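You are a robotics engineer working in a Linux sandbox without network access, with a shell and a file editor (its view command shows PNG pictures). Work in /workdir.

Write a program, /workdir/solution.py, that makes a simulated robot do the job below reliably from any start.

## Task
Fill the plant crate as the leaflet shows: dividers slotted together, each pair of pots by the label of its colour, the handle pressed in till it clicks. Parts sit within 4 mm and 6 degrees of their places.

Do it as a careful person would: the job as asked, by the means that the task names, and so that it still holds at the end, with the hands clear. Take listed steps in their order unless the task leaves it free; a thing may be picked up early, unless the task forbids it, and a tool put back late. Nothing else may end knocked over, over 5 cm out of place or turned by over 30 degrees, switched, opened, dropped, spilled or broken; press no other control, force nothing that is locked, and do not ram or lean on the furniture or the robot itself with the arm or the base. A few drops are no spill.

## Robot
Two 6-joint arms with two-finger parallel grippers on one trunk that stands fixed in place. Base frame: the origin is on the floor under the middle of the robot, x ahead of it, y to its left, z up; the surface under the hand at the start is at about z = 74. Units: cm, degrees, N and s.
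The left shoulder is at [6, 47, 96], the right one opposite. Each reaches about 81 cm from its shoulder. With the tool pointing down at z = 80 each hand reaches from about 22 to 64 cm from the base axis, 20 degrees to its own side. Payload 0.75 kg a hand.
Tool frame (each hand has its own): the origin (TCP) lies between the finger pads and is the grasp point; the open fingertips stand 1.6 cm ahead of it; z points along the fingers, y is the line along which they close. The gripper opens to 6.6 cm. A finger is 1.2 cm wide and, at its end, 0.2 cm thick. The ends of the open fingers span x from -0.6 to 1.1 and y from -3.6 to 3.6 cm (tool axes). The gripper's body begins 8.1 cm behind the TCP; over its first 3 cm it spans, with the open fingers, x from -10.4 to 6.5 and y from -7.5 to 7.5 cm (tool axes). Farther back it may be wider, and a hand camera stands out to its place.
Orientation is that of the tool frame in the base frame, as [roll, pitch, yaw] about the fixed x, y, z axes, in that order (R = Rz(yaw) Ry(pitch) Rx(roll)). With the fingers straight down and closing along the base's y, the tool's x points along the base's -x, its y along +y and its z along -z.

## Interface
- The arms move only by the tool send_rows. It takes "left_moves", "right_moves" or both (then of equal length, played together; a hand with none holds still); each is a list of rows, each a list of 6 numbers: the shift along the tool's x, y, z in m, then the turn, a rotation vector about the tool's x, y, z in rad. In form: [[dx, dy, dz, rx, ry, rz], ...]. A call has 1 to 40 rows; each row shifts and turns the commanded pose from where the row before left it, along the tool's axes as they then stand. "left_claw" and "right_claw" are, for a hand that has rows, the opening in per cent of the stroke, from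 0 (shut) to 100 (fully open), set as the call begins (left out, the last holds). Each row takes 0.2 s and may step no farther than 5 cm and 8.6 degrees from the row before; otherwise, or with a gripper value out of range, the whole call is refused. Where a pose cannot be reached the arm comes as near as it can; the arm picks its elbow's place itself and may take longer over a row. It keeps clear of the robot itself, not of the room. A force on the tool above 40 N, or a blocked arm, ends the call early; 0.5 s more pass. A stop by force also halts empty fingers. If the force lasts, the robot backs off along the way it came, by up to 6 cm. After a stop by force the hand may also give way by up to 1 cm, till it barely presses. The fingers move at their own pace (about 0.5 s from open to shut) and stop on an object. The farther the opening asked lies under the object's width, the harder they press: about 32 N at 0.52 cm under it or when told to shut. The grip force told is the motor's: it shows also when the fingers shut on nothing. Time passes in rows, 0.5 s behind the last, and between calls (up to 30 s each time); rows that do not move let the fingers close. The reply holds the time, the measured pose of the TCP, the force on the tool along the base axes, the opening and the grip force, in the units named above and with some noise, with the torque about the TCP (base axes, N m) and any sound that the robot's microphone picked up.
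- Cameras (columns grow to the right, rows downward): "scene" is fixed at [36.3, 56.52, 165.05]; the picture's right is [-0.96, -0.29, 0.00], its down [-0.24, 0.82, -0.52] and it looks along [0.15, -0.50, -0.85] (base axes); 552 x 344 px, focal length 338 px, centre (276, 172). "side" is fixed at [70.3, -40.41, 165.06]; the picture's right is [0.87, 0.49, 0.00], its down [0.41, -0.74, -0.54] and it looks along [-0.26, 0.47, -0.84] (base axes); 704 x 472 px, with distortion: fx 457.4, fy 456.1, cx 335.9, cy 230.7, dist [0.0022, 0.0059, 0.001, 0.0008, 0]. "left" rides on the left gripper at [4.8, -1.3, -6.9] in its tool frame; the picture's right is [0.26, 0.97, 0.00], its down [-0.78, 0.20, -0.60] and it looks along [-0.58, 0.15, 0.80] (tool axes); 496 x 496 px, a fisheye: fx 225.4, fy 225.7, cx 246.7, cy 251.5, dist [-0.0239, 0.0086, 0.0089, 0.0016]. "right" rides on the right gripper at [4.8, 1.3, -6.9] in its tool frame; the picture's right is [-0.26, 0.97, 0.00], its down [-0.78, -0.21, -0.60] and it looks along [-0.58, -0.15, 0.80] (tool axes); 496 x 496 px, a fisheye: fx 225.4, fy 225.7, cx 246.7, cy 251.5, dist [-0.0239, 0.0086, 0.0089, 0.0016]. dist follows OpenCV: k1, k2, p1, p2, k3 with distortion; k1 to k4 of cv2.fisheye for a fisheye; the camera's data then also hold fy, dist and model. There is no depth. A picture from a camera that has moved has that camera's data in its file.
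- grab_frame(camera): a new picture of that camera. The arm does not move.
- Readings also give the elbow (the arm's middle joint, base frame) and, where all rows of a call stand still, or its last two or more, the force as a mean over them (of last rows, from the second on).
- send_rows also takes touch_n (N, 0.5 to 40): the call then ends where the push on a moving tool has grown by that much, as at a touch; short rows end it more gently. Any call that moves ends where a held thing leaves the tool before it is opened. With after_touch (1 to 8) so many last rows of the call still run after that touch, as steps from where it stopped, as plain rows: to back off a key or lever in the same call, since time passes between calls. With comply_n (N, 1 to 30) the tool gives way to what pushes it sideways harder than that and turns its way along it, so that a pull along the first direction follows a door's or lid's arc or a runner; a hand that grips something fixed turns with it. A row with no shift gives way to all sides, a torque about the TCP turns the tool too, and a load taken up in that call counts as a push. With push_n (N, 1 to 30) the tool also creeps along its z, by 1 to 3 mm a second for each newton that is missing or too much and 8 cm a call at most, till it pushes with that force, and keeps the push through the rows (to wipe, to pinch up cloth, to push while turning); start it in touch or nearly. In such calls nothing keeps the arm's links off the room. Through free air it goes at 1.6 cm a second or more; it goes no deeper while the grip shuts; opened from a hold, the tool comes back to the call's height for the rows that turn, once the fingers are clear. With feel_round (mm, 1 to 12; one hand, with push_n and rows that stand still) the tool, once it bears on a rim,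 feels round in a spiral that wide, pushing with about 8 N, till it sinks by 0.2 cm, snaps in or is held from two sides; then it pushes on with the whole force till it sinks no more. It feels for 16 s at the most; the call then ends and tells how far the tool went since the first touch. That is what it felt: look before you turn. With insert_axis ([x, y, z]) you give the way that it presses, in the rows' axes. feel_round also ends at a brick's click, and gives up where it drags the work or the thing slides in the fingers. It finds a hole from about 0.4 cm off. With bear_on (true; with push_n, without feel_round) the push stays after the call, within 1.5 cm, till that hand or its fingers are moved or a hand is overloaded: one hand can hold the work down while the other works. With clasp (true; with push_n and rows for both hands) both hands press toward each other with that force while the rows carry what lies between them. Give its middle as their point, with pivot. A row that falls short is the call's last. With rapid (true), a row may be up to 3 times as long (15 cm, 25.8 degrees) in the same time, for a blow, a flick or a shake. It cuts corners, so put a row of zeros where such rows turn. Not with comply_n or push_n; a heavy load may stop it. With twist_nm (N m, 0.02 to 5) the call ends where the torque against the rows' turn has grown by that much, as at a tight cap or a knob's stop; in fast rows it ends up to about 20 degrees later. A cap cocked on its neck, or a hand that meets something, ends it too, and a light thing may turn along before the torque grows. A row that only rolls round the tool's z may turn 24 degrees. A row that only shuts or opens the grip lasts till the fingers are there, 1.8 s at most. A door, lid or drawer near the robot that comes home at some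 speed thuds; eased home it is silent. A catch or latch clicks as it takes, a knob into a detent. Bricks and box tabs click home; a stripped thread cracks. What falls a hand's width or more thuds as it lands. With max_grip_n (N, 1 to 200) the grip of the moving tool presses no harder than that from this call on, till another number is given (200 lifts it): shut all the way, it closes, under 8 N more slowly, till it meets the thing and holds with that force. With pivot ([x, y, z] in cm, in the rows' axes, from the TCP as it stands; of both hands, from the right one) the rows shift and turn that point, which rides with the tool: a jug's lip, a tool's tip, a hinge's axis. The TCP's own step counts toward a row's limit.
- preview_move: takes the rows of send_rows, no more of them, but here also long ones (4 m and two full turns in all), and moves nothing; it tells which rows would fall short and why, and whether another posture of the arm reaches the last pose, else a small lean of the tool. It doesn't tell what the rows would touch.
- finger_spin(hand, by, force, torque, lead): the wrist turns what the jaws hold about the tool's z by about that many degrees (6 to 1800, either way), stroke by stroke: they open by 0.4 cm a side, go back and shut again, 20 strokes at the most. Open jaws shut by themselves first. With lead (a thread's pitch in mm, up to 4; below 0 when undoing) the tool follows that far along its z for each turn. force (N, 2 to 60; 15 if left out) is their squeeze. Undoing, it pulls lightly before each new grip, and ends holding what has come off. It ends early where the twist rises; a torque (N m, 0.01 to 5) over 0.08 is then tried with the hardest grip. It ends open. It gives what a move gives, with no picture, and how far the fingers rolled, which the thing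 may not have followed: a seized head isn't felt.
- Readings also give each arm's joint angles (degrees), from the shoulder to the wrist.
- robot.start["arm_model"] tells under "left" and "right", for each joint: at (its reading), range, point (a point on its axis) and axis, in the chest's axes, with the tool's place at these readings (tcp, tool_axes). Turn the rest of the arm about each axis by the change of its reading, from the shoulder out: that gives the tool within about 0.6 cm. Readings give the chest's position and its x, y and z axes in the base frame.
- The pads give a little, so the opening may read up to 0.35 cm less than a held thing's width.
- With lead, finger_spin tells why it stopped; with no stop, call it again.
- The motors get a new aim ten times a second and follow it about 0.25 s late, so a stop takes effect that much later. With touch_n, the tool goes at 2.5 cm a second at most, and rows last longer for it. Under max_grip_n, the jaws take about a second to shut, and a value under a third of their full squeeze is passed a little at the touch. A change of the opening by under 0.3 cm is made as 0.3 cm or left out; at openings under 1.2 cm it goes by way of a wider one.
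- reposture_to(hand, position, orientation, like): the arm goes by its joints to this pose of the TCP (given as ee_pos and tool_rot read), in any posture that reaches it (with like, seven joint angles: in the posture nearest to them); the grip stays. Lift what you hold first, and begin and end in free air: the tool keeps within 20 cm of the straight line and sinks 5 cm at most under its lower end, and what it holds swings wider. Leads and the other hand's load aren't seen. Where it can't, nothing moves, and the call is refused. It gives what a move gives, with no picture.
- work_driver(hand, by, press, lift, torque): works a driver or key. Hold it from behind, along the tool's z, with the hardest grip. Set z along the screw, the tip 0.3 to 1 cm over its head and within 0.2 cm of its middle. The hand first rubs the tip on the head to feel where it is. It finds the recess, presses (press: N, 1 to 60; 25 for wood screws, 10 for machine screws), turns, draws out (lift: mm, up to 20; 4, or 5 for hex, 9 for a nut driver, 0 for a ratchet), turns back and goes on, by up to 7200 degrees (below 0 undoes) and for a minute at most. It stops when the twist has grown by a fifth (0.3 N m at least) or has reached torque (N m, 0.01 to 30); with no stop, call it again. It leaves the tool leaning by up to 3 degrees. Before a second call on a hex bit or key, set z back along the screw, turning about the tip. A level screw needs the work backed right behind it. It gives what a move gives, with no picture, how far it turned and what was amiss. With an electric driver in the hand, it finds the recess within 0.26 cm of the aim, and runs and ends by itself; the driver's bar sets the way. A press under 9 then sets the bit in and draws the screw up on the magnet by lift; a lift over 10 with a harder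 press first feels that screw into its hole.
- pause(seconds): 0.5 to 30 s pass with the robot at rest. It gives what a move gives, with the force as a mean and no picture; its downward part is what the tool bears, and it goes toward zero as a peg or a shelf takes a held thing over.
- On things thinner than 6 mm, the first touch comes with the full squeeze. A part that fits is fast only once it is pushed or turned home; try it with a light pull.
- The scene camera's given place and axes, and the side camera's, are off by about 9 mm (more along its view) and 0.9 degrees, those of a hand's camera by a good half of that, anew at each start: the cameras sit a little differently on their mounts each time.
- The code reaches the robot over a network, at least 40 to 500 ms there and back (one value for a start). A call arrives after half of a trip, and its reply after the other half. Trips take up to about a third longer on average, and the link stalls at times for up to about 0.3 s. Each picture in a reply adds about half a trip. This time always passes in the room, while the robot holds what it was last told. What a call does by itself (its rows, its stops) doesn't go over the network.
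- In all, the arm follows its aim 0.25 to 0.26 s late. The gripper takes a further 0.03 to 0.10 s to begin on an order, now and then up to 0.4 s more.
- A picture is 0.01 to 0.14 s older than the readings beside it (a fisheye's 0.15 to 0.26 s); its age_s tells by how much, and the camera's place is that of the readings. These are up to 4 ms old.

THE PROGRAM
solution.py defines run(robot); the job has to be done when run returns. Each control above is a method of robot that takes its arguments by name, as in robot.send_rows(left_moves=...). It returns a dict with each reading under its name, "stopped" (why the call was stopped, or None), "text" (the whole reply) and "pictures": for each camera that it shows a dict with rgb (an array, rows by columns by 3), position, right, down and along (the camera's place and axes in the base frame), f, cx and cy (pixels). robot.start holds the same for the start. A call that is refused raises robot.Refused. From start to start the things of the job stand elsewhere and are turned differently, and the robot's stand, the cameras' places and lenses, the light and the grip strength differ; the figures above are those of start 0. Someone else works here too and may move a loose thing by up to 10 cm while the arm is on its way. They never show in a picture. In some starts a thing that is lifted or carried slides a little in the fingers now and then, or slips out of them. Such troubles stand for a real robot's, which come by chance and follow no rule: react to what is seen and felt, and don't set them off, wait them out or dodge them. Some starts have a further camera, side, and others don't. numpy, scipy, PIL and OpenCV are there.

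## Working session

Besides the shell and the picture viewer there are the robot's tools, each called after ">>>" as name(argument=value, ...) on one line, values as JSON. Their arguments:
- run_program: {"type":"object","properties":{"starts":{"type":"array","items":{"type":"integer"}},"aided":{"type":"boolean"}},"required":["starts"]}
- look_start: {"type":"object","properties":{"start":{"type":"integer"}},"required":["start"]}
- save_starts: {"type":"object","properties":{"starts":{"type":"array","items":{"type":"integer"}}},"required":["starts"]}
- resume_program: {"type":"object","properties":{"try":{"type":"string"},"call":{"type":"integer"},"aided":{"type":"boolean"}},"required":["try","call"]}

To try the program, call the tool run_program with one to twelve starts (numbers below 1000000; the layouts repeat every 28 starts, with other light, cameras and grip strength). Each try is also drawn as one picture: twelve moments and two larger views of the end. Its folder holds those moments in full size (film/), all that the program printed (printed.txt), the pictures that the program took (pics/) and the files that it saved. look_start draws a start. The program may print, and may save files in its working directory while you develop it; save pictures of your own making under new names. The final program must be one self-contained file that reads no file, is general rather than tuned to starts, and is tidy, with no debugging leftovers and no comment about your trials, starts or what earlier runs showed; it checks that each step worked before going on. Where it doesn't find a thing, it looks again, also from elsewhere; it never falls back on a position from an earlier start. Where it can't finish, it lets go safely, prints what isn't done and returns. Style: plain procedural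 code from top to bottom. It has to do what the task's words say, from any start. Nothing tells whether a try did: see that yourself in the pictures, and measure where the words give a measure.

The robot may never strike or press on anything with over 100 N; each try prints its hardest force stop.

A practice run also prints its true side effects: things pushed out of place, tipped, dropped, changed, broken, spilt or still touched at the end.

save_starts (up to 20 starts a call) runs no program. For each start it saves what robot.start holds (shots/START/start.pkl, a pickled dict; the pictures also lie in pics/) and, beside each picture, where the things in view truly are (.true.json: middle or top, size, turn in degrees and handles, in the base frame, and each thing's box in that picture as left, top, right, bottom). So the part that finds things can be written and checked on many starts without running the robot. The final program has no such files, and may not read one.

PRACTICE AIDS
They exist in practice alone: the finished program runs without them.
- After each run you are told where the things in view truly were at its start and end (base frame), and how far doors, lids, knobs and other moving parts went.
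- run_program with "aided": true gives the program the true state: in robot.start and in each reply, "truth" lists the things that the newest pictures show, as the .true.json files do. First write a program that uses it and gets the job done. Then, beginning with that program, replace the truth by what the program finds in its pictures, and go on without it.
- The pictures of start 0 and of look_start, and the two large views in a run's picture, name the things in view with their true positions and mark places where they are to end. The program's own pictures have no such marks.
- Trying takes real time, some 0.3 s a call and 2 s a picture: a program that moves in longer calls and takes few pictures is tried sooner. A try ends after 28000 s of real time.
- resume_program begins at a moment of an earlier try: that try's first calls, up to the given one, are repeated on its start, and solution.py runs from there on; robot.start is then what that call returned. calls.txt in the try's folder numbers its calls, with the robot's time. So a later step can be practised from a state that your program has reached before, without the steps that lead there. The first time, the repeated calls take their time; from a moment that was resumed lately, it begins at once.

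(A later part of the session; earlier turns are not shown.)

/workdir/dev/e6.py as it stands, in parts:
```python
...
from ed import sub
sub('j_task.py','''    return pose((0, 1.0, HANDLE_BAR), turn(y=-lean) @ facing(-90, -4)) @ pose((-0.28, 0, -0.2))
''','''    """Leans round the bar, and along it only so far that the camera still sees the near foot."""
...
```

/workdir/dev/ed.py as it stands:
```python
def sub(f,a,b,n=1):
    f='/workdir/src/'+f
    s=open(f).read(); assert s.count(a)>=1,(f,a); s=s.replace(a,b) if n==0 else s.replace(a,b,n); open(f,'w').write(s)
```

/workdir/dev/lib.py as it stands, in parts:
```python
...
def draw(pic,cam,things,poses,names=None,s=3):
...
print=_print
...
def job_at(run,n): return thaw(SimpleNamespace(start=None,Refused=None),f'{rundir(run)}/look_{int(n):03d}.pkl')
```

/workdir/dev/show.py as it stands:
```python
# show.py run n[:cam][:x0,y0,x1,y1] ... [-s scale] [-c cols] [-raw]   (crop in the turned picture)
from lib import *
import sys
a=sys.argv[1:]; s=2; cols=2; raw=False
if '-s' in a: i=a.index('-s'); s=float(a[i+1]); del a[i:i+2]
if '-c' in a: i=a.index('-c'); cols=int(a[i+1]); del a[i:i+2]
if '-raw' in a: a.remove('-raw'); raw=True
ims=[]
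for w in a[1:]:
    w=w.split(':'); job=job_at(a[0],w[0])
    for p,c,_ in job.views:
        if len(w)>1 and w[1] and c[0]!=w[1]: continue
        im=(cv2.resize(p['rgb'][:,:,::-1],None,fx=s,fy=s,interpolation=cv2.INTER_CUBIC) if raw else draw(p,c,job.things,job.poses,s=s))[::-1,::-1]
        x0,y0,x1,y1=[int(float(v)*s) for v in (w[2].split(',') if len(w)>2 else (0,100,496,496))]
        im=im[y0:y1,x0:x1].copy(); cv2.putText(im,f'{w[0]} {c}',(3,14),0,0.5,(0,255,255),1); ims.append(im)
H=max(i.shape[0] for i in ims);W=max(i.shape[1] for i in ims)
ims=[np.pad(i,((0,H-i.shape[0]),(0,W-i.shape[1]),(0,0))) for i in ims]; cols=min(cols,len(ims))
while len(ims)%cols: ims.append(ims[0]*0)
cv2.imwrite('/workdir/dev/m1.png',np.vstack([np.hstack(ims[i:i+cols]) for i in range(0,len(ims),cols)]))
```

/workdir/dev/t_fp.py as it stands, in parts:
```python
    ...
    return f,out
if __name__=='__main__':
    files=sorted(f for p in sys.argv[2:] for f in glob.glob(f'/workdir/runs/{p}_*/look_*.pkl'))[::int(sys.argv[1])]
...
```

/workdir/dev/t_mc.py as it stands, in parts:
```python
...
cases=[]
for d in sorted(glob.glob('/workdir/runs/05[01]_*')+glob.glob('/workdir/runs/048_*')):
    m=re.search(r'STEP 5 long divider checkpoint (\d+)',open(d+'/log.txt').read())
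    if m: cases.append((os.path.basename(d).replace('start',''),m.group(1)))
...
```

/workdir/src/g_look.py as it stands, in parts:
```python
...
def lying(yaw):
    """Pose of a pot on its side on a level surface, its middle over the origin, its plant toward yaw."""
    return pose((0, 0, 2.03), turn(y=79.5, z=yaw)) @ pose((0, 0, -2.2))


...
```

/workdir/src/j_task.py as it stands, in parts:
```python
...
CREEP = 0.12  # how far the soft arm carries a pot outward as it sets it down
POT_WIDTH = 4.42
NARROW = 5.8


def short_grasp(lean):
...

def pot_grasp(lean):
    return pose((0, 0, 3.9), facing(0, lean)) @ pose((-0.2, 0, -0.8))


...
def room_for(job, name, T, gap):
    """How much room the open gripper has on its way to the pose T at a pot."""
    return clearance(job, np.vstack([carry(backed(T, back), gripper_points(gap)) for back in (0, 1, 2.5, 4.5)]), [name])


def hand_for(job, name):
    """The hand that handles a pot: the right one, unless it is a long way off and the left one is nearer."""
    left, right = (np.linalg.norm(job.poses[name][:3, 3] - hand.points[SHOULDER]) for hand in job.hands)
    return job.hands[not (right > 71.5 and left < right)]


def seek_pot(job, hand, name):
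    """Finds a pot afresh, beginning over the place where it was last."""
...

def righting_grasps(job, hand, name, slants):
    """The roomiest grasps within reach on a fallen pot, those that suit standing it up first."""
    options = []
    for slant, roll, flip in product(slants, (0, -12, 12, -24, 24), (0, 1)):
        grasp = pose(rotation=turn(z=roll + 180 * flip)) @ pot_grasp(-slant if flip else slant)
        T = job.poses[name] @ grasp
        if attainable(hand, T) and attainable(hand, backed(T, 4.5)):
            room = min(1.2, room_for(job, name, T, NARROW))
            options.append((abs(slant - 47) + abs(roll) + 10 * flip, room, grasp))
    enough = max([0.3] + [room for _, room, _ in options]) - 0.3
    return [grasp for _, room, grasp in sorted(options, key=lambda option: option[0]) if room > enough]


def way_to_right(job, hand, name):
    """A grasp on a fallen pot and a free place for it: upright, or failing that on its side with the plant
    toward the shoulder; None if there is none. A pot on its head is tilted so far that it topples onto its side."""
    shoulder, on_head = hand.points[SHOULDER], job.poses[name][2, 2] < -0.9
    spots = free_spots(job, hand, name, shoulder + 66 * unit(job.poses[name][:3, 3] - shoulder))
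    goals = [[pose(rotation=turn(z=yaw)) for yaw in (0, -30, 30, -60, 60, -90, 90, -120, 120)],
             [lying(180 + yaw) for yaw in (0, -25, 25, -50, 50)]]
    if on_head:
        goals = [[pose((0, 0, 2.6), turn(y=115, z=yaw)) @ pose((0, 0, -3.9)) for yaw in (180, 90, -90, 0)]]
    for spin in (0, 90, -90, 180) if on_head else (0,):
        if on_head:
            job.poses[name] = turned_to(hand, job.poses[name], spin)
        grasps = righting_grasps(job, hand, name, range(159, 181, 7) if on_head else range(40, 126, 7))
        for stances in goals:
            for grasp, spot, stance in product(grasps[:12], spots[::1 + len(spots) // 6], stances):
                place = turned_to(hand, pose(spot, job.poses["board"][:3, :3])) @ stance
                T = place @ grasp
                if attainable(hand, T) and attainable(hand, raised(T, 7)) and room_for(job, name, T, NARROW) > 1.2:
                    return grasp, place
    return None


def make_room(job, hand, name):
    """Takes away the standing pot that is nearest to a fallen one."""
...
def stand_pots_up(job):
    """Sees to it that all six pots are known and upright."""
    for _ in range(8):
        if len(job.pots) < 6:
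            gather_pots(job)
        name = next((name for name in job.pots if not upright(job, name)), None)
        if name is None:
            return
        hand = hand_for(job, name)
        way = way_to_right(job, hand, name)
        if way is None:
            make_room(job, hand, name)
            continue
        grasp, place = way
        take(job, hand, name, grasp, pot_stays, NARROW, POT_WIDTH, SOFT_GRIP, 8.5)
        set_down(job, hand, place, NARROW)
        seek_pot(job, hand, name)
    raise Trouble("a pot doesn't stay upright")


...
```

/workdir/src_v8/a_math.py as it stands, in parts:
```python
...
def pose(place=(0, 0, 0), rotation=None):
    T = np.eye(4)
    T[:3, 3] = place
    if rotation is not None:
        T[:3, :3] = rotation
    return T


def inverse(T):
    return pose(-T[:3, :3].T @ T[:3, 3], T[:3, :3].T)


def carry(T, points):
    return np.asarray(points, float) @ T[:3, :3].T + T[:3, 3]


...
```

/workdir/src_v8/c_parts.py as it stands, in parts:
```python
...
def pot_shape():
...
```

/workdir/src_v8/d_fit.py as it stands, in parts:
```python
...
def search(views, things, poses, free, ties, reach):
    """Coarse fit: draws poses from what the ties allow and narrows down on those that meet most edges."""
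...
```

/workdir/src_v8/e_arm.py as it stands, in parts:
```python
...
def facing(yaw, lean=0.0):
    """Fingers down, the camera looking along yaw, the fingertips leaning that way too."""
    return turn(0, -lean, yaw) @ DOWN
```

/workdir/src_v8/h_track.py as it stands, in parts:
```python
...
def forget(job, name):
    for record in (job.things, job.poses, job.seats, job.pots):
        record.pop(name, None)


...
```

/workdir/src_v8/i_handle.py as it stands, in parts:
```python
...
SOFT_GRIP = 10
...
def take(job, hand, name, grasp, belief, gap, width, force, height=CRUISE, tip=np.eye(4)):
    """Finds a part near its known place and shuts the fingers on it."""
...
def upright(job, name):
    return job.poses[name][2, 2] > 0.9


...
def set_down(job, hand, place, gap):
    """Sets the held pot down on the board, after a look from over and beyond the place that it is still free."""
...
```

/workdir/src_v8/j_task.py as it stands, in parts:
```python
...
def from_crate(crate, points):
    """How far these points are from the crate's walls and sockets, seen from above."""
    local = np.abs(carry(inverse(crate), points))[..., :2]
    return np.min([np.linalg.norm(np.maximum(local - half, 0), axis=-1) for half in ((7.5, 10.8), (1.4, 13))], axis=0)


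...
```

>>> run_program(starts=[212,240,225,230,246,234], aided=true)

```text
start 212: the program ran to its end; ended at 272 s after 159 calls; force stops 0; side effects: none; picture: runs/056_start212/film.png
truly, at the start (base frame, cm): short divider middle [44.5, 38.3, 76.8], turned -90.0 degrees; short divider middle [48.5, 38.3, 76.8], turned -90.0 degrees; long divider middle [52.5, 38.3, 76.8], turned -90.0 degrees; potted purple pup middle [48.7, -15.5, 78.3], turned 34.0 degrees; potted purple pup middle [44.0, -31.7, 78.3], turned 94.0 degrees; purple label middle [36.5, 30.8, 79.8], turned -90.0 degrees; potted green pup middle [32.5, -30.0, 78.3], turned 55.0 degrees; potted green pup middle [58.4, -19.4, 78.3], turned -14.0 degrees; green label middle [36.5, 45.8, 79.8], turned -90.0 degrees; potted yellow pup middle [33.7, 13.7, 78.3], turned -60.0 degrees; potted yellow pup middle [39.1, -18.4, 78.3], turned -79.0 degrees; yellow label middle [36.5, 38.3, 79.8], turned -90.0 degrees; crate handle middle [60.3, 38.3, 82.4], turned -90.0 degrees; blue potting board middle [47.5, 9.8, 76.1], turned -90.0 degrees; plant crate middle [52.0, 9.8, 77.1], turned -90.0 degrees
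truly, at the end (base frame, cm): short divider middle [37.8, -0.7, 77.1], turned 0.0 degrees; short divider middle [37.8, 5.9, 77.1], turned 0.0 degrees; long divider middle [37.7, 2.6, 77.1], turned -90.0 degrees; potted purple pup middle [42.2, -10.7, 77.9], turned 42.0 degrees; potted purple pup middle [44.0, -31.7, 78.3], turned 93.0 degrees; purple label middle [36.5, 30.8, 79.8], turned -90.0 degrees; potted green pup middle [32.5, -30.0, 78.3], turned 55.0 degrees; potted green pup middle [58.4, -19.4, 78.3], turned -14.0 degrees; green label middle [36.5, 45.8, 79.8], turned -90.0 degrees; potted yellow pup middle [56.1, -10.2, 78.3], turned -89.0 degrees; potted yellow pup middle [39.3, -22.1, 78.3], turned -83.0 degrees; yellow label middle [36.5, 38.3, 79.8], turned -90.0 degrees; crate handle middle [60.3, 38.3, 82.4], turned -90.0 degrees; plant crate middle [37.7, 2.6, 77.1], turned -90.0 degrees; blue potting board middle [47.5, 9.8, 76.1], turned -90.0 degrees
Stopped, as a pot lies where the hand can't stand it up. Not done: purple pot, purple pot, green pot, green pot, yellow pot, yellow pot, centring the pots, yellow label, green label, purple label, handle, pressing the handle home.

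start 240: the program ran to its end; ended at 553 s after 321 calls; force stops 0; side effects: none; picture: runs/056_start240/film.png
truly, at the start (base frame, cm): short divider middle [44.5, 38.3, 76.8], turned -90.0 degrees; short divider middle [48.5, 38.3, 76.8], turned -90.0 degrees; long divider middle [52.5, 38.3, 76.8], turned -90.0 degrees; potted purple pup middle [48.7, -15.5, 78.3], turned 34.0 degrees; potted purple pup middle [44.0, -31.7, 78.3], turned 94.0 degrees; purple label middle [36.5, 30.8, 79.8], turned -90.0 degrees; potted green pup middle [32.5, -30.0, 78.3], turned 55.0 degrees; potted green pup middle [58.4, -19.4, 78.3], turned -14.0 degrees; green label middle [36.5, 45.8, 79.8], turned -90.0 degrees; potted yellow pup middle [33.7, 13.7, 78.3], turned -60.0 degrees; potted yellow pup middle [39.1, -18.4, 78.3], turned -79.0 degrees; yellow label middle [36.5, 38.3, 79.8], turned -90.0 degrees; crate handle middle [60.3, 38.3, 82.4], turned -90.0 degrees; blue potting board middle [47.5, 9.8, 76.1], turned -90.0 degrees; plant crate middle [52.0, 9.8, 77.1], turned -90.0 degrees
truly, at the end (base frame, cm): short divider middle [37.7, -0.7, 77.1], turned 0.0 degrees; short divider middle [37.7, 5.9, 77.1], turned 0.0 degrees; long divider middle [37.7, 2.6, 77.1], turned -90.0 degrees; potted purple pup middle [34.3, 9.0, 78.9], turned -43.0 degrees; potted purple pup middle [40.9, 9.4, 78.9], turned 103.0 degrees; purple label middle [36.5, 30.8, 79.8], turned -90.0 degrees; potted green pup middle [40.9, 2.6, 78.9], turned 79.0 degrees; potted green pup middle [34.4, 2.5, 78.9], turned 30.0 degrees; green label middle [36.5, 45.8, 79.8], turned -90.0 degrees; potted yellow pup middle [41.1, -3.9, 78.9], turned -80.0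 degrees; potted yellow pup middle [34.4, -4.0, 78.9], turned 106.0 degrees; yellow label middle [36.5, 38.3, 79.8], turned -90.0 degrees; crate handle middle [60.3, 38.3, 82.4], turned -90.0 degrees; plant crate middle [37.7, 2.6, 77.1], turned -90.0 degrees; blue potting board middle [47.5, 9.8, 76.1], turned -90.0 degrees

start 225: the program ran to its end; ended at 641 s after 334 calls; force stops 0; side effects: crate pot broken; picture: runs/056_start225/film.png
truly, at the start (base frame, cm): short divider middle [39.5, 23.3, 76.8], turned -90.0 degrees; short divider middle [43.5, 23.3, 76.8], turned -90.0 degrees; long divider middle [47.5, 23.3, 76.8], turned -90.0 degrees; potted purple pup middle [53.9, -30.8, 78.3], turned 114.0 degrees; potted purple pup middle [38.1, -38.3, 78.3], turned -124.0 degrees; purple label middle [31.5, 15.8, 79.8], turned -90.0 degrees; potted green pup middle [33.8, -31.6, 78.3], turned 90.0 degrees; potted green pup middle [46.1, -35.6, 78.3], turned -158.0 degrees; green label middle [31.5, 30.8, 79.8], turned -90.0 degrees; potted yellow pup middle [27.8, -17.0, 78.3], turned -141.0 degrees; potted yellow pup middle [27.7, -26.1, 78.3], turned -11.0 degrees; yellow label middle [31.5, 23.3, 79.8], turned -90.0 degrees; crate handle middle [55.3, 23.3, 82.4], turned -90.0 degrees; blue potting board middle [42.5, -5.2, 76.1], turned -90.0 degrees; plant crate middle [47.0, -5.2, 77.1], turned -90.0 degrees
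truly, at the end (base frame, cm): short divider middle [36.2, -1.7, 77.1], turned 0.0 degrees; short divider middle [36.3, 4.9, 77.1], turned -1.0 degrees; long divider middle [36.2, 1.6, 77.1], turned -91.0 degrees; potted purple pup middle [39.6, 8.3, 78.9], turned 155.0 degrees; potted purple pup middle [33.1, 8.3, 78.9], turned 37.0 degrees; purple label middle [31.5, 15.8, 79.8], turned -90.0 degrees; potted green pup middle [33.0, 1.7, 78.9], turned 109.0 degrees; potted green pup middle [39.5, 1.6, 78.9], turned -117.0 degrees; green label middle [31.5, 30.8, 79.8], turned -90.0 degrees; potted yellow pup middle [39.6, -4.9, 78.9], turned -143.0 degrees; potted yellow pup middle [-842.2, 991.2, -6000.3], turned -69.0 degrees; yellow label middle [31.5, 23.3, 79.8], turned -90.0 degrees; crate handle middle [55.3, 23.3, 82.4], turned -90.0 degrees; plant crate middle [36.2, 1.6, 77.1], turned -90.0 degrees; blue potting board middle [42.5, -5.2, 76.1], turned -90.0 degrees
Stopped, as not all six pots are to be seen. Not done: yellow pot, centring the pots, yellow label, green label, purple label, handle, pressing the handle home.

start 230: the program ran to its end; ended at 692 s after 379 calls; force stops 0; side effects: crate pot broken; picture: runs/056_start230/film.png
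truly, at the start (base frame, cm): short divider middle [44.5, 33.3, 76.8], turned -90.0 degrees; short divider middle [48.5, 33.3, 76.8], turned -90.0 degrees; long divider middle [52.5, 33.3, 76.8], turned -90.0 degrees; potted purple pup middle [49.6, -29.3, 78.3], turned 1.0 degrees; potted purple pup middle [44.0, -37.1, 78.3], turned -140.0 degrees; purple label middle [36.5, 25.8, 79.8], turned -90.0 degrees; potted green pup middle [52.0, -15.1, 78.3], turned 25.0 degrees; potted green pup middle [60.1, -27.7, 78.3], turned 108.0 degrees; green label middle [36.5, 40.8, 79.8], turned -90.0 degrees; potted yellow pup middle [38.8, -19.9, 78.3], turned -54.0 degrees; potted yellow pup middle [31.7, -11.5, 78.3], turned 156.0 degrees; yellow label middle [36.5, 33.3, 79.8], turned -90.0 degrees; crate handle middle [60.3, 33.3, 82.4], turned -90.0 degrees; blue potting board middle [47.5, 4.8, 76.1], turned -90.0 degrees; plant crate middle [52.0, 4.8, 77.1], turned -90.0 degrees
truly, at the end (base frame, cm): short divider middle [38.3, -0.4, 77.1], turned 4.0 degrees; short divider middle [37.9, 6.2, 77.1], turned 4.0 degrees; long divider middle [38.0, 2.9, 77.1], turned -86.0 degrees; potted purple pup middle [40.8, 9.7, 78.9], turned 38.0 degrees; potted purple pup middle [34.3, 9.3, 78.9], turned -36.0 degrees; purple label middle [36.5, 25.8, 79.8], turned -90.0 degrees; potted green pup middle [41.2, 3.1, 78.9], turned 46.0 degrees; potted green pup middle [34.9, 2.8, 78.9], turned 140.0 degrees; green label middle [36.5, 40.8, 79.8], turned -90.0 degrees; potted yellow pup middle [41.8, -3.4, 78.9], turned -180.0 degrees; potted yellow pup middle [-840.6, 1000.7, -6002.9], turned 39.0 degrees; yellow label middle [36.5, 33.3, 79.8], turned -90.0 degrees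; crate handle middle [60.3, 33.3, 82.4], turned -90.0 degrees; blue potting board middle [47.5, 4.8, 76.1], turned -90.0 degrees; plant crate middle [38.1, 2.9, 77.1], turned -86.0 degrees
Stopped, as not all six pots are to be seen. Not done: yellow pot, centring the pots, yellow label, green label, purple label, handle, pressing the handle home.

start 246: the program ran to its end; ended at 281 s after 169 calls; force stops 0; side effects: none; picture: runs/056_start246/film.png
truly, at the start (base frame, cm): short divider middle [49.5, 33.3, 76.8], turned -90.0 degrees; short divider middle [53.5, 33.3, 76.8], turned -90.0 degrees; long divider middle [57.5, 33.3, 76.8], turned -90.0 degrees; potted purple pup middle [65.3, -20.6, 78.3], turned -167.0 degrees; potted purple pup middle [61.3, -35.6, 78.3], turned -92.0 degrees; purple label middle [41.5, 25.8, 79.8], turned -90.0 degrees; potted green pup middle [50.4, -14.7, 78.3], turned 134.0 degrees; potted green pup middle [64.9, -28.5, 78.3], turned 49.0 degrees; green label middle [41.5, 40.8, 79.8], turned -90.0 degrees; potted yellow pup middle [42.8, -30.9, 78.3], turned -170.0 degrees; potted yellow pup middle [38.2, -22.7, 78.3], turned -28.0 degrees; yellow label middle [41.5, 33.3, 79.8], turned -90.0 degrees; crate handle middle [65.3, 33.3, 82.4], turned -90.0 degrees; blue potting board middle [52.5, 4.8, 76.1], turned -90.0 degrees; plant crate middle [57.0, 4.8, 77.1], turned -90.0 degrees
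truly, at the end (base frame, cm): short divider middle [43.6, -0.5, 77.1], turned 12.0 degrees; short divider middle [42.2, 6.0, 77.1], turned 12.0 degrees; long divider middle [42.9, 2.7, 77.1], turned -78.0 degrees; potted purple pup middle [38.3, 8.6, 78.9], turned -137.0 degrees; potted purple pup middle [44.6, 10.0, 78.9], turned -48.0 degrees; purple label middle [41.5, 25.8, 79.8], turned -90.0 degrees; potted green pup middle [48.0, -12.5, 77.4], turned 103.0 degrees; potted green pup middle [64.9, -28.5, 78.3], turned 49.0 degrees; green label middle [41.5, 40.8, 79.8], turned -90.0 degrees; potted yellow pup middle [42.8, -30.9, 78.3], turned -170.0 degrees; potted yellow pup middle [38.2, -22.7, 78.3], turned -28.0 degrees; yellow label middle [41.5, 33.3, 79.8], turned -90.0 degrees; crate handle middle [65.3, 33.3, 82.4], turned -90.0 degrees; plant crate middle [42.9, 2.7, 77.1], turned -78.0 degrees; blue potting board middle [52.5, 4.8, 76.1], turned -90.0 degrees
Stopped, as a pot lies where the hand can't stand it up. Not done: green pot, green pot, yellow pot, yellow pot, centring the pots, yellow label, green label, purple label, handle, pressing the handle home.

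start 234: the program ran to its end; ended at 499 s after 279 calls; force stops 0; side effects: none; picture: runs/056_start234/film.png
truly, at the start (base frame, cm): short divider middle [49.5, 28.3, 76.8], turned -90.0 degrees; short divider middle [53.5, 28.3, 76.8], turned -90.0 degrees; long divider middle [57.5, 28.3, 76.8], turned -90.0 degrees; potted purple pup middle [66.0, -35.9, 78.3], turned 150.0 degrees; potted purple pup middle [40.0, -8.3, 78.3], turned 111.0 degrees; purple label middle [41.5, 20.8, 79.8], turned -90.0 degrees; potted green pup middle [48.0, -17.5, 78.3], turned -80.0 degrees; potted green pup middle [55.2, -31.3, 78.3], turned -29.0 degrees; green label middle [41.5, 35.8, 79.8], turned -90.0 degrees; potted yellow pup middle [37.8, -34.1, 78.3], turned -82.0 degrees; potted yellow pup middle [36.8, -24.7, 78.3], turned -27.0 degrees; yellow label middle [41.5, 28.3, 79.8], turned -90.0 degrees; crate handle middle [65.3, 28.3, 82.4], turned -90.0 degrees; blue potting board middle [52.5, -0.2, 76.1], turned -90.0 degrees; plant crate middle [57.0, -0.2, 77.1], turned -90.0 degrees
truly, at the end (base frame, cm): short divider middle [44.2, -0.9, 77.1], turned 13.0 degrees; short divider middle [42.7, 5.5, 77.1], turned 13.0 degrees; long divider middle [43.5, 2.3, 77.1], turned -77.0 degrees; potted purple pup middle [45.2, 9.5, 78.9], turned -143.0 degrees; potted purple pup middle [38.8, 7.9, 78.9], turned 120.0 degrees; purple label middle [41.5, 20.8, 79.8], turned -90.0 degrees; potted green pup middle [40.3, 1.5, 78.9], turned -88.0 degrees; potted green pup middle [46.7, 2.9, 78.9], turned 5.0 degrees; green label middle [41.5, 35.8, 79.8], turned -90.0 degrees; potted yellow pup middle [48.2, -3.4, 78.9], turned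 -58.0 degrees; potted yellow pup middle [41.8, -4.9, 78.9], turned -14.0 degrees; yellow label middle [41.5, 28.3, 79.8], turned -90.0 degrees; crate handle middle [65.3, 28.3, 82.4], turned -90.0 degrees; plant crate middle [43.5, 2.2, 77.1], turned -77.0 degrees; blue potting board middle [52.5, -0.2, 76.1], turned -90.0 degrees
```

```bash
cd /workdir; cp dev/final_053.py solution.py; for d in runs/056_*; do echo "== $d"; grep -E "^DROP|TROUBLE|^pot [0-9] \[|STEP|STOP" $d/log.txt | sed -n '/STEP 5/,$p' | grep -v "test drop" | cut -c1-110 | uniq -f2 | head -48; done
```

```text
== runs/056_start212
STEP 5 long divider checkpoint 118
DROP pot 2 [ -0.05 -23.13  11.97]
pot 2 [ -2.55 -21.77   1.64] 0.18 [63.  0.  0.]
TROUBLE 143 a pot lies where the hand can't stand it up
pot 2 [ -2.43 -21.63   1.62] 0.18 [70.  0.  0.]
TROUBLE 147 a pot lies where the hand can't stand it up
pot 2 [ -2.47 -21.58   1.62] 0.18 [62.  0.  0.]
TROUBLE 149 a pot lies where the hand can't stand it up
pot 2 [ -2.37 -21.55   1.62] 0.18 [69.  0.  0.]
TROUBLE 153 a pot lies where the hand can't stand it up
pot 2 [ -2.48 -21.51   1.63] 0.18 [63.  0.  0.]
TROUBLE 155 a pot lies where the hand can't stand it up
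pot 2 [ -2.48 -21.6    1.64] 0.18 [63.  0.  0.]
TROUBLE 157 a pot lies where the hand can't stand it up
== runs/056_start225
STEP 5 long divider checkpoint 91
DROP pot 2 [  2.58 -30.9   11.76]
pot 2 [ -6.39 -41.4    1.63] 0.18 [44.  0.  0.]
pot 2 [ 12.8  -39.05   0.01] 1.0 [90.  0.  0.]
STEP 6 purple pot checkpoint 131
DROP pot 2 [ 10.14 -32.25  12.14]
pot 2 [  9.11 -30.46  -0.  ] 1.0 [84.  0.  0.]
STEP 7 purple pot checkpoint 156
DROP pot 1 [ -8.16 -18.08  12.01]
pot 1 [ -8.36 -16.11  -0.02] 1.0 [ 0. 35.  0.]
STEP 8 green pot checkpoint 180
DROP pot 1 [ -8.01 -13.8   11.82]
pot 1 [ -8.09 -16.19   0.01] 1.0 [ 0. 89.  0.]
STEP 9 green pot checkpoint 202
STEP 10 yellow pot checkpoint 215
DROP pot 4 [ -9.67 -13.38  11.78]
TROUBLE 242 not all six pots are to be seen
== runs/056_start230
STEP 5 long divider checkpoint 105
DROP pot 6 [ -3.96 -39.75  11.72]
pot 6 [ -2.51 -37.78  -0.  ] 1.0 [80.  0.  0.]
STEP 6 purple pot checkpoint 135
DROP pot 6 [ -3.64 -31.25  11.68]
pot 6 [ -5.43 -31.43   1.62] 0.18 [23.  0.  0.]
pot 6 [  2.81 -37.22   0.01] 1.0 [85.  0.  0.]
STEP 7 purple pot checkpoint 178
DROP pot 4 [  7.63 -25.43  11.51]
pot 4 [  8.55 -27.31   0.01] 1.0 [ 0. 94.  0.]
STEP 8 green pot checkpoint 201
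DROP pot 4 [  5.29 -22.57  11.93]
pot 4 [  5.62 -24.97   0.02] 1.0 [ 0. 93.  0.]
STEP 9 green pot checkpoint 224
DROP pot 1 [ -8.84 -24.07  11.93]
pot 1 [  4.99 -38.13   1.63] 0.18 [ 0.  0. 78.]
pot 1 [ 12.83 -34.96   0.01] 1.0 [ 0.  0. 83.]
STEP 10 yellow pot checkpoint 260
DROP pot 5 [-10.06 -27.6   11.82]
TROUBLE 287 not all six pots are to be seen
== runs/056_start234
STEP 5 long divider checkpoint 110
DROP pot 4 [  9.77 -29.57  12.01]
pot 4 [  9.28 -27.53  -0.02] 1.0 [88.  0.  0.]
STEP 6 purple pot checkpoint 136
DROP pot 3 [ -6.46 -25.4   11.91]
pot 3 [ -7.86 -23.61   0.01] 1.0 [77.  0.  0.]
STEP 7 purple pot checkpoint 158
DROP pot 2 [ -5.45 -13.69  12.01]
pot 2 [ -5.14 -12.27   0.01] 1.0 [ 0. 93.  0.]
STEP 8 green pot checkpoint 181
DROP pot 2 [ -4.99 -11.85  12.06]
pot 2 [-0.58 -7.61  1.62] 0.18 [ 0. 67.  2.]
TROUBLE 198 the fingers missed the pot 2
TROUBLE 200 the pot 2 is not where it was
pot 2 [-0.36 -7.66  1.63] 0.18 [ 0. 61.  2.]
pot 2 [ 3.25 -8.74  1.63] 0.18 [ 0. 90.  0.]
pot 2 [ 4.62 -9.94  0.02] 1.0 [ 0. 92.  0.]
STEP 9 green pot checkpoint 244
STEP 10 yellow pot checkpoint 262
STEP 11 yellow pot checkpoint 275
STEP 12 centring the pots checkpoint 277
== runs/056_start240
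STEP 5 long divider checkpoint 116
DROP pot 5 [ -5.06 -34.08  11.63]
pot 5 [ -5.82 -35.68   1.62] 0.18 [20.  0.  0.]
pot 5 [  3.62 -39.4    1.65] 0.18 [77.  0.  0.]
pot 5 [ 12.82 -37.81   0.03] 1.0 [95.  0.  0.]
STEP 6 purple pot checkpoint 167
DROP pot 2 [ -0.3  -22.87  12.07]
pot 2 [  6.53 -29.57   1.65] 0.18 [82.  0.  0.]
pot 2 [  2.55 -34.08   0.01] 1.0 [80.  0.  0.]
STEP 7 purple pot checkpoint 206
STEP 8 green pot checkpoint 223
DROP pot 3 [ 10.13 -28.22  12.24]
pot 3 [ 11.39 -26.     0.01] 1.0 [ 0. 89.  0.]
TROUBLE 245 a pot stands off the middle of its cell
STEP 9 green pot checkpoint 258
DROP pot 4 [  3.75 -16.45  11.69]
pot 4 [  4.13 -14.37   0.02] 1.0 [ 0.  0. 86.]
STEP 10 yellow pot checkpoint 280
DROP pot 1 [ -8.72 -23.56  11.7 ]
pot 1 [  1.42 -38.05   1.63] 0.18 [0. 0. 0.]
pot 1 [ 12.52 -32.98  -0.01] 1.0 [ 0.  0. 93.]
STEP 11 yellow pot checkpoint 317
STEP 12 centring the pots checkpoint 319
== runs/056_start246
STEP 5 long divider checkpoint 101
DROP pot 4 [ 10.94 -23.55  11.57]
pot 4 [ 10.61 -23.82  -0.01] 1.0 [93.  0.  0.]
STEP 6 purple pot checkpoint 125
DROP pot 4 [  4.82 -17.66  11.77]
pot 4 [  6.13 -16.44   0.02] 1.0 [87.  0.  0.]
STEP 7 purple pot checkpoint 147
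DROP pot 1 [ -3.16 -17.34  11.7 ]
pot 1 [ -1.5  -16.9    1.63] 0.18 [ 0. 94.  0.]
TROUBLE 157 a pot lies where the hand can't stand it up
pot 1 [ -1.49 -16.94   1.63] 0.18 [ 0. 92.  0.]
TROUBLE 159 a pot lies where the hand can't stand it up
pot 1 [ -1.5  -16.93   1.65] 0.18 [ 0. 93.  0.]
TROUBLE 161 a pot lies where the hand can't stand it up
pot 1 [ -1.47 -17.     1.62] 0.18 [ 0. 92.  0.]
TROUBLE 163 a pot lies where the hand can't stand it up
pot 1 [ -1.47 -16.95   1.63] 0.18 [ 0. 93.  0.]
TROUBLE 165 a pot lies where the hand can't stand it up
pot 1 [ -1.48 -16.96   1.63] 0.18 [ 0. 93.  0.]
TROUBLE 167 a pot lies where the hand can't stand it up
```

```bash
cd /workdir/dev; python3 show.py 056_212 145:r 056_212 2>/dev/null; ls ../runs/056_start212/look_1[3-5]* ../runs/056_start246/look_15* ../runs/056_start234/look_{19,20}*| xargs -n1 basename | tr '\n' ' '; python3 - <<'E'
from lib import *
ims=[]
for run,n in (('056_212',147),('056_246',157),('056_234',198)):
    job=job_at(run,n); p,c,_=job.views[0]
    ims.append(draw(p,c,job.things,job.poses,[k for k in job.pots],s=1.5)[::-1,::-1][150:,100:650])
    name=next(k for k in job.pots if not upright(job,k)); print(run,name,(inverse(job.poses['crate'])@job.poses[name]).round(2)[:3,2:].T)
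cv2.imwrite('m1.png',np.hstack(ims))
E
```

```text
look_130.pkl look_132.pkl look_135.pkl look_137.pkl look_139.pkl look_143.pkl look_145.pkl look_147.pkl look_149.pkl look_151.pkl look_153.pkl look_155.pkl look_157.pkl look_190.pkl look_192.pkl look_198.pkl look_200.pkl look_202.pkl look_204.pkl look_207.pkl look_209.pkl look_153.pkl look_155.pkl look_157.pkl look_159.pkl 056_212 pot 2 [[ -0.89   0.43   0.18]
 [  7.5  -14.54   1.62]]
056_246 pot 1 [[ -0.98   0.12   0.18]
 [  4.86 -16.35   1.62]]
056_234 pot 2 [[  0.58  -0.8    0.18]
 [  5.82 -11.82   1.62]]
```

View /workdir/dev/m1.png

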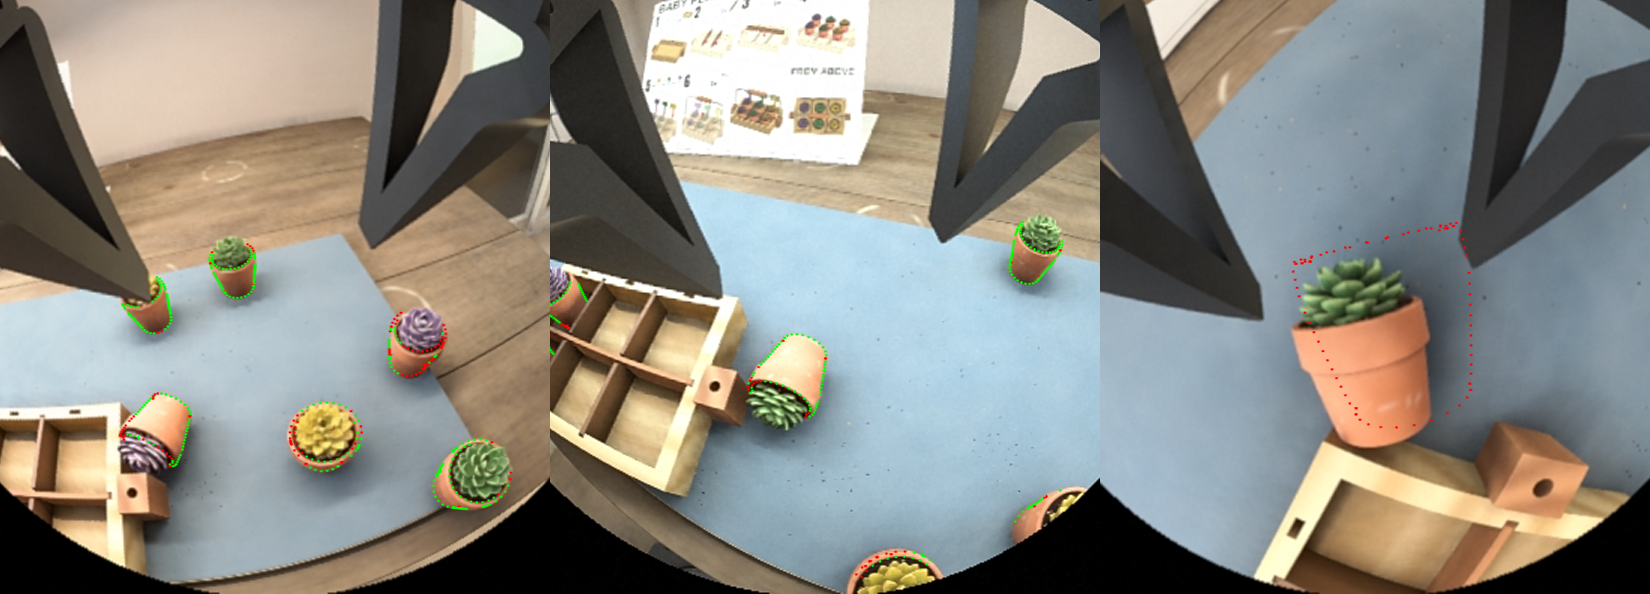

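```bash
cd /workdir/dev; python3 - <<'E'
from ed import sub
sub('j_task.py','''POT_WIDTH = 4.42
NARROW = 5.8
''','''POT_WIDTH = 4.42
NARROW = 5.8
POT_HOLDS = ((3.9, POT_WIDTH, NARROW), (1.0, 3.8, 5.1))  # by the rim, by the foot: height, width, opening
''')
sub('j_task.py','''def pot_grasp(lean):
    return pose((0, 0, 3.9), facing(0, lean))''','''def pot_grasp(lean, height=3.9):
    return pose((0, 0, height), facing(0, lean))''')
sub('j_task.py','def righting_grasps(job, hand, name, slants):','def righting_grasps(job, hand, name, slants, height, gap):')
sub('j_task.py','pot_grasp(-slant if flip else slant)','pot_grasp(-slant if flip else slant, height)')
sub('j_task.py','room = min(1.2, room_for(job, name, T, NARROW))','room = min(1.2, room_for(job, name, T, gap))')
sub('j_task.py','def way_to_right(job, hand, name):','def way_to_right(job, hand, name, height, gap):')
sub('j_task.py','range(159, 181, 7) if on_head else range(40, 126, 7))','range(159, 181, 7) if on_head else range(40, 126, 7), height, gap)')
sub('j_task.py','room_for(job, name, T, NARROW) > 1.2:','room_for(job, name, T, gap) > 1.2:')
sub('j_task.py','''        way = way_to_right(job, hand, name)
        if way is None:
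            make_room(job, hand, name)
            continue
        grasp, place = way
        take(job, hand, name, grasp, pot_stays, NARROW, POT_WIDTH, SOFT_GRIP, 8.5)
        set_down(job, hand, place, NARROW)
        seek_pot(job, hand, name)
''','''        for height, width, gap in POT_HOLDS:
            way = way_to_right(job, hand, name, height, gap)
            if way:
                grasp, place = way
                take(job, hand, name, grasp, pot_stays, gap, width, SOFT_GRIP, 8.5)
                set_down(job, hand, place, gap)
                seek_pot(job, hand, name)
                break
        else:
            make_room(job, hand, name)
''')
E
cat > t_mc2.py <<'E'
from lib import *
import re,sys
from multiprocessing import Pool
cases=[]
for d in sorted(glob.glob('/workdir/runs/05[01]_*')):
    m=re.search(r'STEP 5 long divider checkpoint (\d+)',open(d+'/log.txt').read())
    if m: cases.append((os.path.basename(d).replace('start',''),m.group(1)))
def ways(job,name):
    h=hand_for(job,name); out=[]
    for height,width,gap in POT_HOLDS:
        w=way_to_right(job,h,name,height,gap)
        out.append('FAIL' if not w else ('UP' if w[1][2,2]>.9 else 'lie')+' %.1f'%room_for(job,name,job.poses[name]@w[0],gap))
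        if w: break
    return out
def one(a):
    (run,n),seed=a
    job=job_at(run,n); r=np.random.default_rng(seed); name='pot 1'
    for o in list(job.pots)[1:]: forget(job,o)
    C=job.poses['crate']; ang=np.radians(r.uniform(-125,10)); yaw=r.uniform(0,360)
    for d in np.arange(25,5,-0.05):
        T=C@pose((d*np.cos(ang),d*np.sin(ang),0))@lying(yaw)
        if from_crate(C,carry(T,pot_shape()['corners'])).min()<0.12: break
    job.poses[name]=T
    return (inverse(C)@T)[:2,3].round(1),round(yaw),ways(job,name)
if __name__=='__main__':
    for run,n in (('056_212',147),('056_246',157)):
        job=job_at(run,n); print(run,ways(job,next(k for k in job.pots if not upright(job,k))))
    with Pool(2) as P: R=P.map(one,[(cases[k%len(cases)],k) for k in range(int(sys.argv[1]))],1)
    for x in R:
        if x[2][0]=='FAIL': print(*x)
    from collections import Counter
    print(Counter(tuple(w.split()[0] for w in x[2]) for x in R))
E
OMP_NUM_THREADS=1 timeout 570 python3 t_mc2.py 120
```

```text
056_212 ['FAIL', 'FAIL']
056_246 ['FAIL', 'lie 1.0']
[ 10.2 -10.2] 97 ['FAIL', 'FAIL']
[ 9.  -0.8] 291 ['FAIL', 'FAIL']
[10.6 -3.4] 103 ['FAIL', 'FAIL']
[ 9.1 -1.4] 75 ['FAIL', 'FAIL']
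[ -2. -13.] 180 ['FAIL', 'FAIL']
[12.4 -4.2] 130 ['FAIL', 'FAIL']
[ 9.  -4.1] 294 ['FAIL', 'FAIL']
[  2.9 -16.2] 166 ['FAIL', 'lie 0.4']
[13.  -2.7] 218 ['FAIL', 'FAIL']
[  3.2 -17. ] 72 ['FAIL', 'lie 1.0']
[11.3 -8.2] 113 ['FAIL', 'lie 0.0']
[ 8.7 -0.4] 319 ['FAIL', 'FAIL']
[  1.1 -16.4] 154 ['FAIL', 'lie 0.0']
[ -9.4 -10. ] 314 ['FAIL', 'FAIL']
[ -0.9 -15.5] 143 ['FAIL', 'FAIL']
[11.9 -4.4] 238 ['FAIL', 'lie 0.0']
[ 10.2 -12.1] 194 ['FAIL', 'FAIL']
[11.1 -3.1] 250 ['FAIL', 'FAIL']
[9.3 2.8] 276 ['FAIL', 'FAIL']
[13.6 -5.1] 158 ['FAIL', 'FAIL']
[ 9.6 -2.3] 271 ['FAIL', 'FAIL']
[  6.  -12.4] 214 ['FAIL', 'FAIL']
[  5.3 -12.9] 214 ['FAIL', 'FAIL']
[ 9.  -1.5] 300 ['FAIL', 'FAIL']
[11.2 -1.6] 111 ['FAIL', 'FAIL']
[ 8.8 -0.7] 313 ['FAIL', 'FAIL']
[  0.1 -14.6] 10 ['FAIL', 'FAIL']
[ 9.7 -6.8] 269 ['FAIL', 'FAIL']
[11.2  2. ] 249 ['FAIL', 'FAIL']
[  4. -16.] 46 ['FAIL', 'lie 0.6']
[13.8 -0.6] 187 ['FAIL', 'FAIL']
[8.8 3.4] 308 ['FAIL', 'FAIL']
[ -0.2 -14.6] 16 ['FAIL', 'FAIL']
[ 8.6 -3.8] 324 ['FAIL', 'FAIL']
[10.1 -2.8] 264 ['FAIL', 'FAIL']
[8.9 2.2] 306 ['FAIL', 'FAIL']
[ 10.1 -11.5] 203 ['FAIL', 'FAIL']
[13.1 -1.2] 215 ['FAIL', 'FAIL']
[11.2 -0.2] 249 ['FAIL', 'FAIL']
[12.5 -0.2] 228 ['FAIL', 'FAIL']
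[ -4.4 -12.3] 316 ['FAIL', 'FAIL']
[ 8.9 -3. ] 57 ['FAIL', 'FAIL']
[8.3 0.9] 338 ['FAIL', 'FAIL']
[10.1  2.9] 264 ['FAIL', 'FAIL']
Counter({('UP',): 39, ('FAIL', 'FAIL'): 38, ('lie',): 37, ('FAIL', 'lie'): 6})
```

```bash
cd /workdir && ls && ls src src_v8 && diff -r src src_v8 | head -200 && cmp solution.py dev/final_053.py && echo same
```

```text
__pycache__
dev
mk.sh
pics
runs
shots
solution.py
src
src_v1
src_v2
src_v3
src_v4
src_v5
src_v6
src_v7
src_v8
start0
src:
a_math.py
b_shape.py
c_parts.py
d_fit.py
e_arm.py
f_find.py
g_look.py
h_track.py
i_handle.py
j_task.py
k_run.py

src_v8:
a_math.py
b_shape.py
c_parts.py
d_fit.py
e_arm.py
f_find.py
g_look.py
h_track.py
i_handle.py
j_task.py
k_run.py
diff -r src/g_look.py src_v8/g_look.py
155,172c155,156
< def from_crate(crate, points):
<     """How far these points are from the crate's walls and sockets, seen from above."""
<     local = np.abs(carry(inverse(crate), points))[..., :2]
<     return np.min([np.linalg.norm(np.maximum(local - half, 0), axis=-1) for half in ((7.5, 10.8), (1.4, 13))], axis=0)
< 
< 
< def against_board(job, eye, points):
<     """Which of these points have the bare board behind them."""
<     board, rays = job.poses["board"], points - eye
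<     behind = eye + rays * ((board[:3, 3] - eye) @ board[:3, 2] / np.minimum(rays @ board[:3, 2], -0.1))[..., None]
<     inside = (np.abs(carry(inverse(board), behind)[..., :2]) < (15, 42)).all(-1)
<     return inside & (from_crate(job.poses["crate"], behind) > 0.5)
< 
< 
< def tints(job, picture, camera, points):
<     """How far these points show a purple, green or yellow plant, or clay: each from 0 to 1; and where they are
<     in view. Clay that the light has bleached is told only against the board."""
<     colour, seen = balanced(job, picture, camera, points)
---
> def tints(colour):
>     """How far a balanced colour is that of a purple, green or yellow plant, or of clay: each from 0 to 1."""
174d157
<     bleached = (colour[..., 0] > 1.1 * BOARD_BLUE[0]) & against_board(job, job.poses[camera][:3, 3], points)
177,178c160,161
<             np.where(bleached, red - blue + 0.03, np.minimum(red - green - 0.1, green - blue))]
<     return np.clip(np.stack(lead, -1) / 0.03, 0, 1), seen
---
>             np.minimum(red - green - 0.1, green - blue)]
>     return np.clip(np.stack(lead, -1) / 0.03, 0, 1)
185c168
<         tint, seen = tints(job, picture, camera, points)
---
>         colour, seen = balanced(job, picture, camera, points)
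187c170
<         votes += tint[seen].sum(0)
---
>         votes += tints(colour)[seen].sum(0)
207c190
<         tint, seen = tints(job, picture, camera, grid)
---
>         colour, seen = balanced(job, picture, camera, grid)
209c192
<         signs.append(tint.max(-1) * sights[-1] * (np.linalg.norm((grid - near)[..., :2], axis=-1) < within))
---
>         signs.append(tints(colour).max(-1) * sights[-1] * (np.linalg.norm((grid - near)[..., :2], axis=-1) < within))
diff -r src/j_task.py src_v8/j_task.py
9d8
< POT_HOLDS = ((3.9, POT_WIDTH, NARROW), (1.0, 3.8, 5.1))  # by the rim, by the foot: height, width, opening
40,41c39,40
< def pot_grasp(lean, height=3.9):
<     return pose((0, 0, height), facing(0, lean)) @ pose((-0.2, 0, -0.8))
---
> def pot_grasp(lean):
>     return pose((0, 0, 3.9), facing(0, lean)) @ pose((-0.2, 0, -0.8))
105c104
< def righting_grasps(job, hand, name, slants, height, gap):
---
> def righting_grasps(job, hand, name, slants):
109c108
<         grasp = pose(rotation=turn(z=roll + 180 * flip)) @ pot_grasp(-slant if flip else slant, height)
---
>         grasp = pose(rotation=turn(z=roll + 180 * flip)) @ pot_grasp(-slant if flip else slant)
112c111
<             room = min(1.2, room_for(job, name, T, gap))
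---
>             room = min(1.2, room_for(job, name, T, NARROW))
118c117
< def way_to_right(job, hand, name, height, gap):
---
> def way_to_right(job, hand, name):
130c129
<         grasps = righting_grasps(job, hand, name, range(159, 181, 7) if on_head else range(40, 126, 7), height, gap)
---
>         grasps = righting_grasps(job, hand, name, range(159, 181, 7) if on_head else range(40, 126, 7))
135c134
<                 if attainable(hand, T) and attainable(hand, raised(T, 7)) and room_for(job, name, T, gap) > 1.2:
---
>                 if attainable(hand, T) and attainable(hand, raised(T, 7)) and room_for(job, name, T, NARROW) > 1.2:
160,168c159,160
<         for height, width, gap in POT_HOLDS:
<             way = way_to_right(job, hand, name, height, gap)
<             if way:
<                 grasp, place = way
<                 take(job, hand, name, grasp, pot_stays, gap, width, SOFT_GRIP, 8.5)
<                 set_down(job, hand, place, gap)
<                 seek_pot(job, hand, name)
<                 break
<         else:
---
>         way = way_to_right(job, hand, name)
>         if way is None:
169a162,166
>             continue
>         grasp, place = way
>         take(job, hand, name, grasp, pot_stays, NARROW, POT_WIDTH, SOFT_GRIP, 8.5)
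>         set_down(job, hand, place, NARROW)
>         seek_pot(job, hand, name)
250a248,253
> 
> 
> def from_crate(crate, points):
>     """How far these points are from the crate's walls and sockets, seen from above."""
>     local = np.abs(carry(inverse(crate), points))[..., :2]
>     return np.min([np.linalg.norm(np.maximum(local - half, 0), axis=-1) for half in ((7.5, 10.8), (1.4, 13))], axis=0)
same
```

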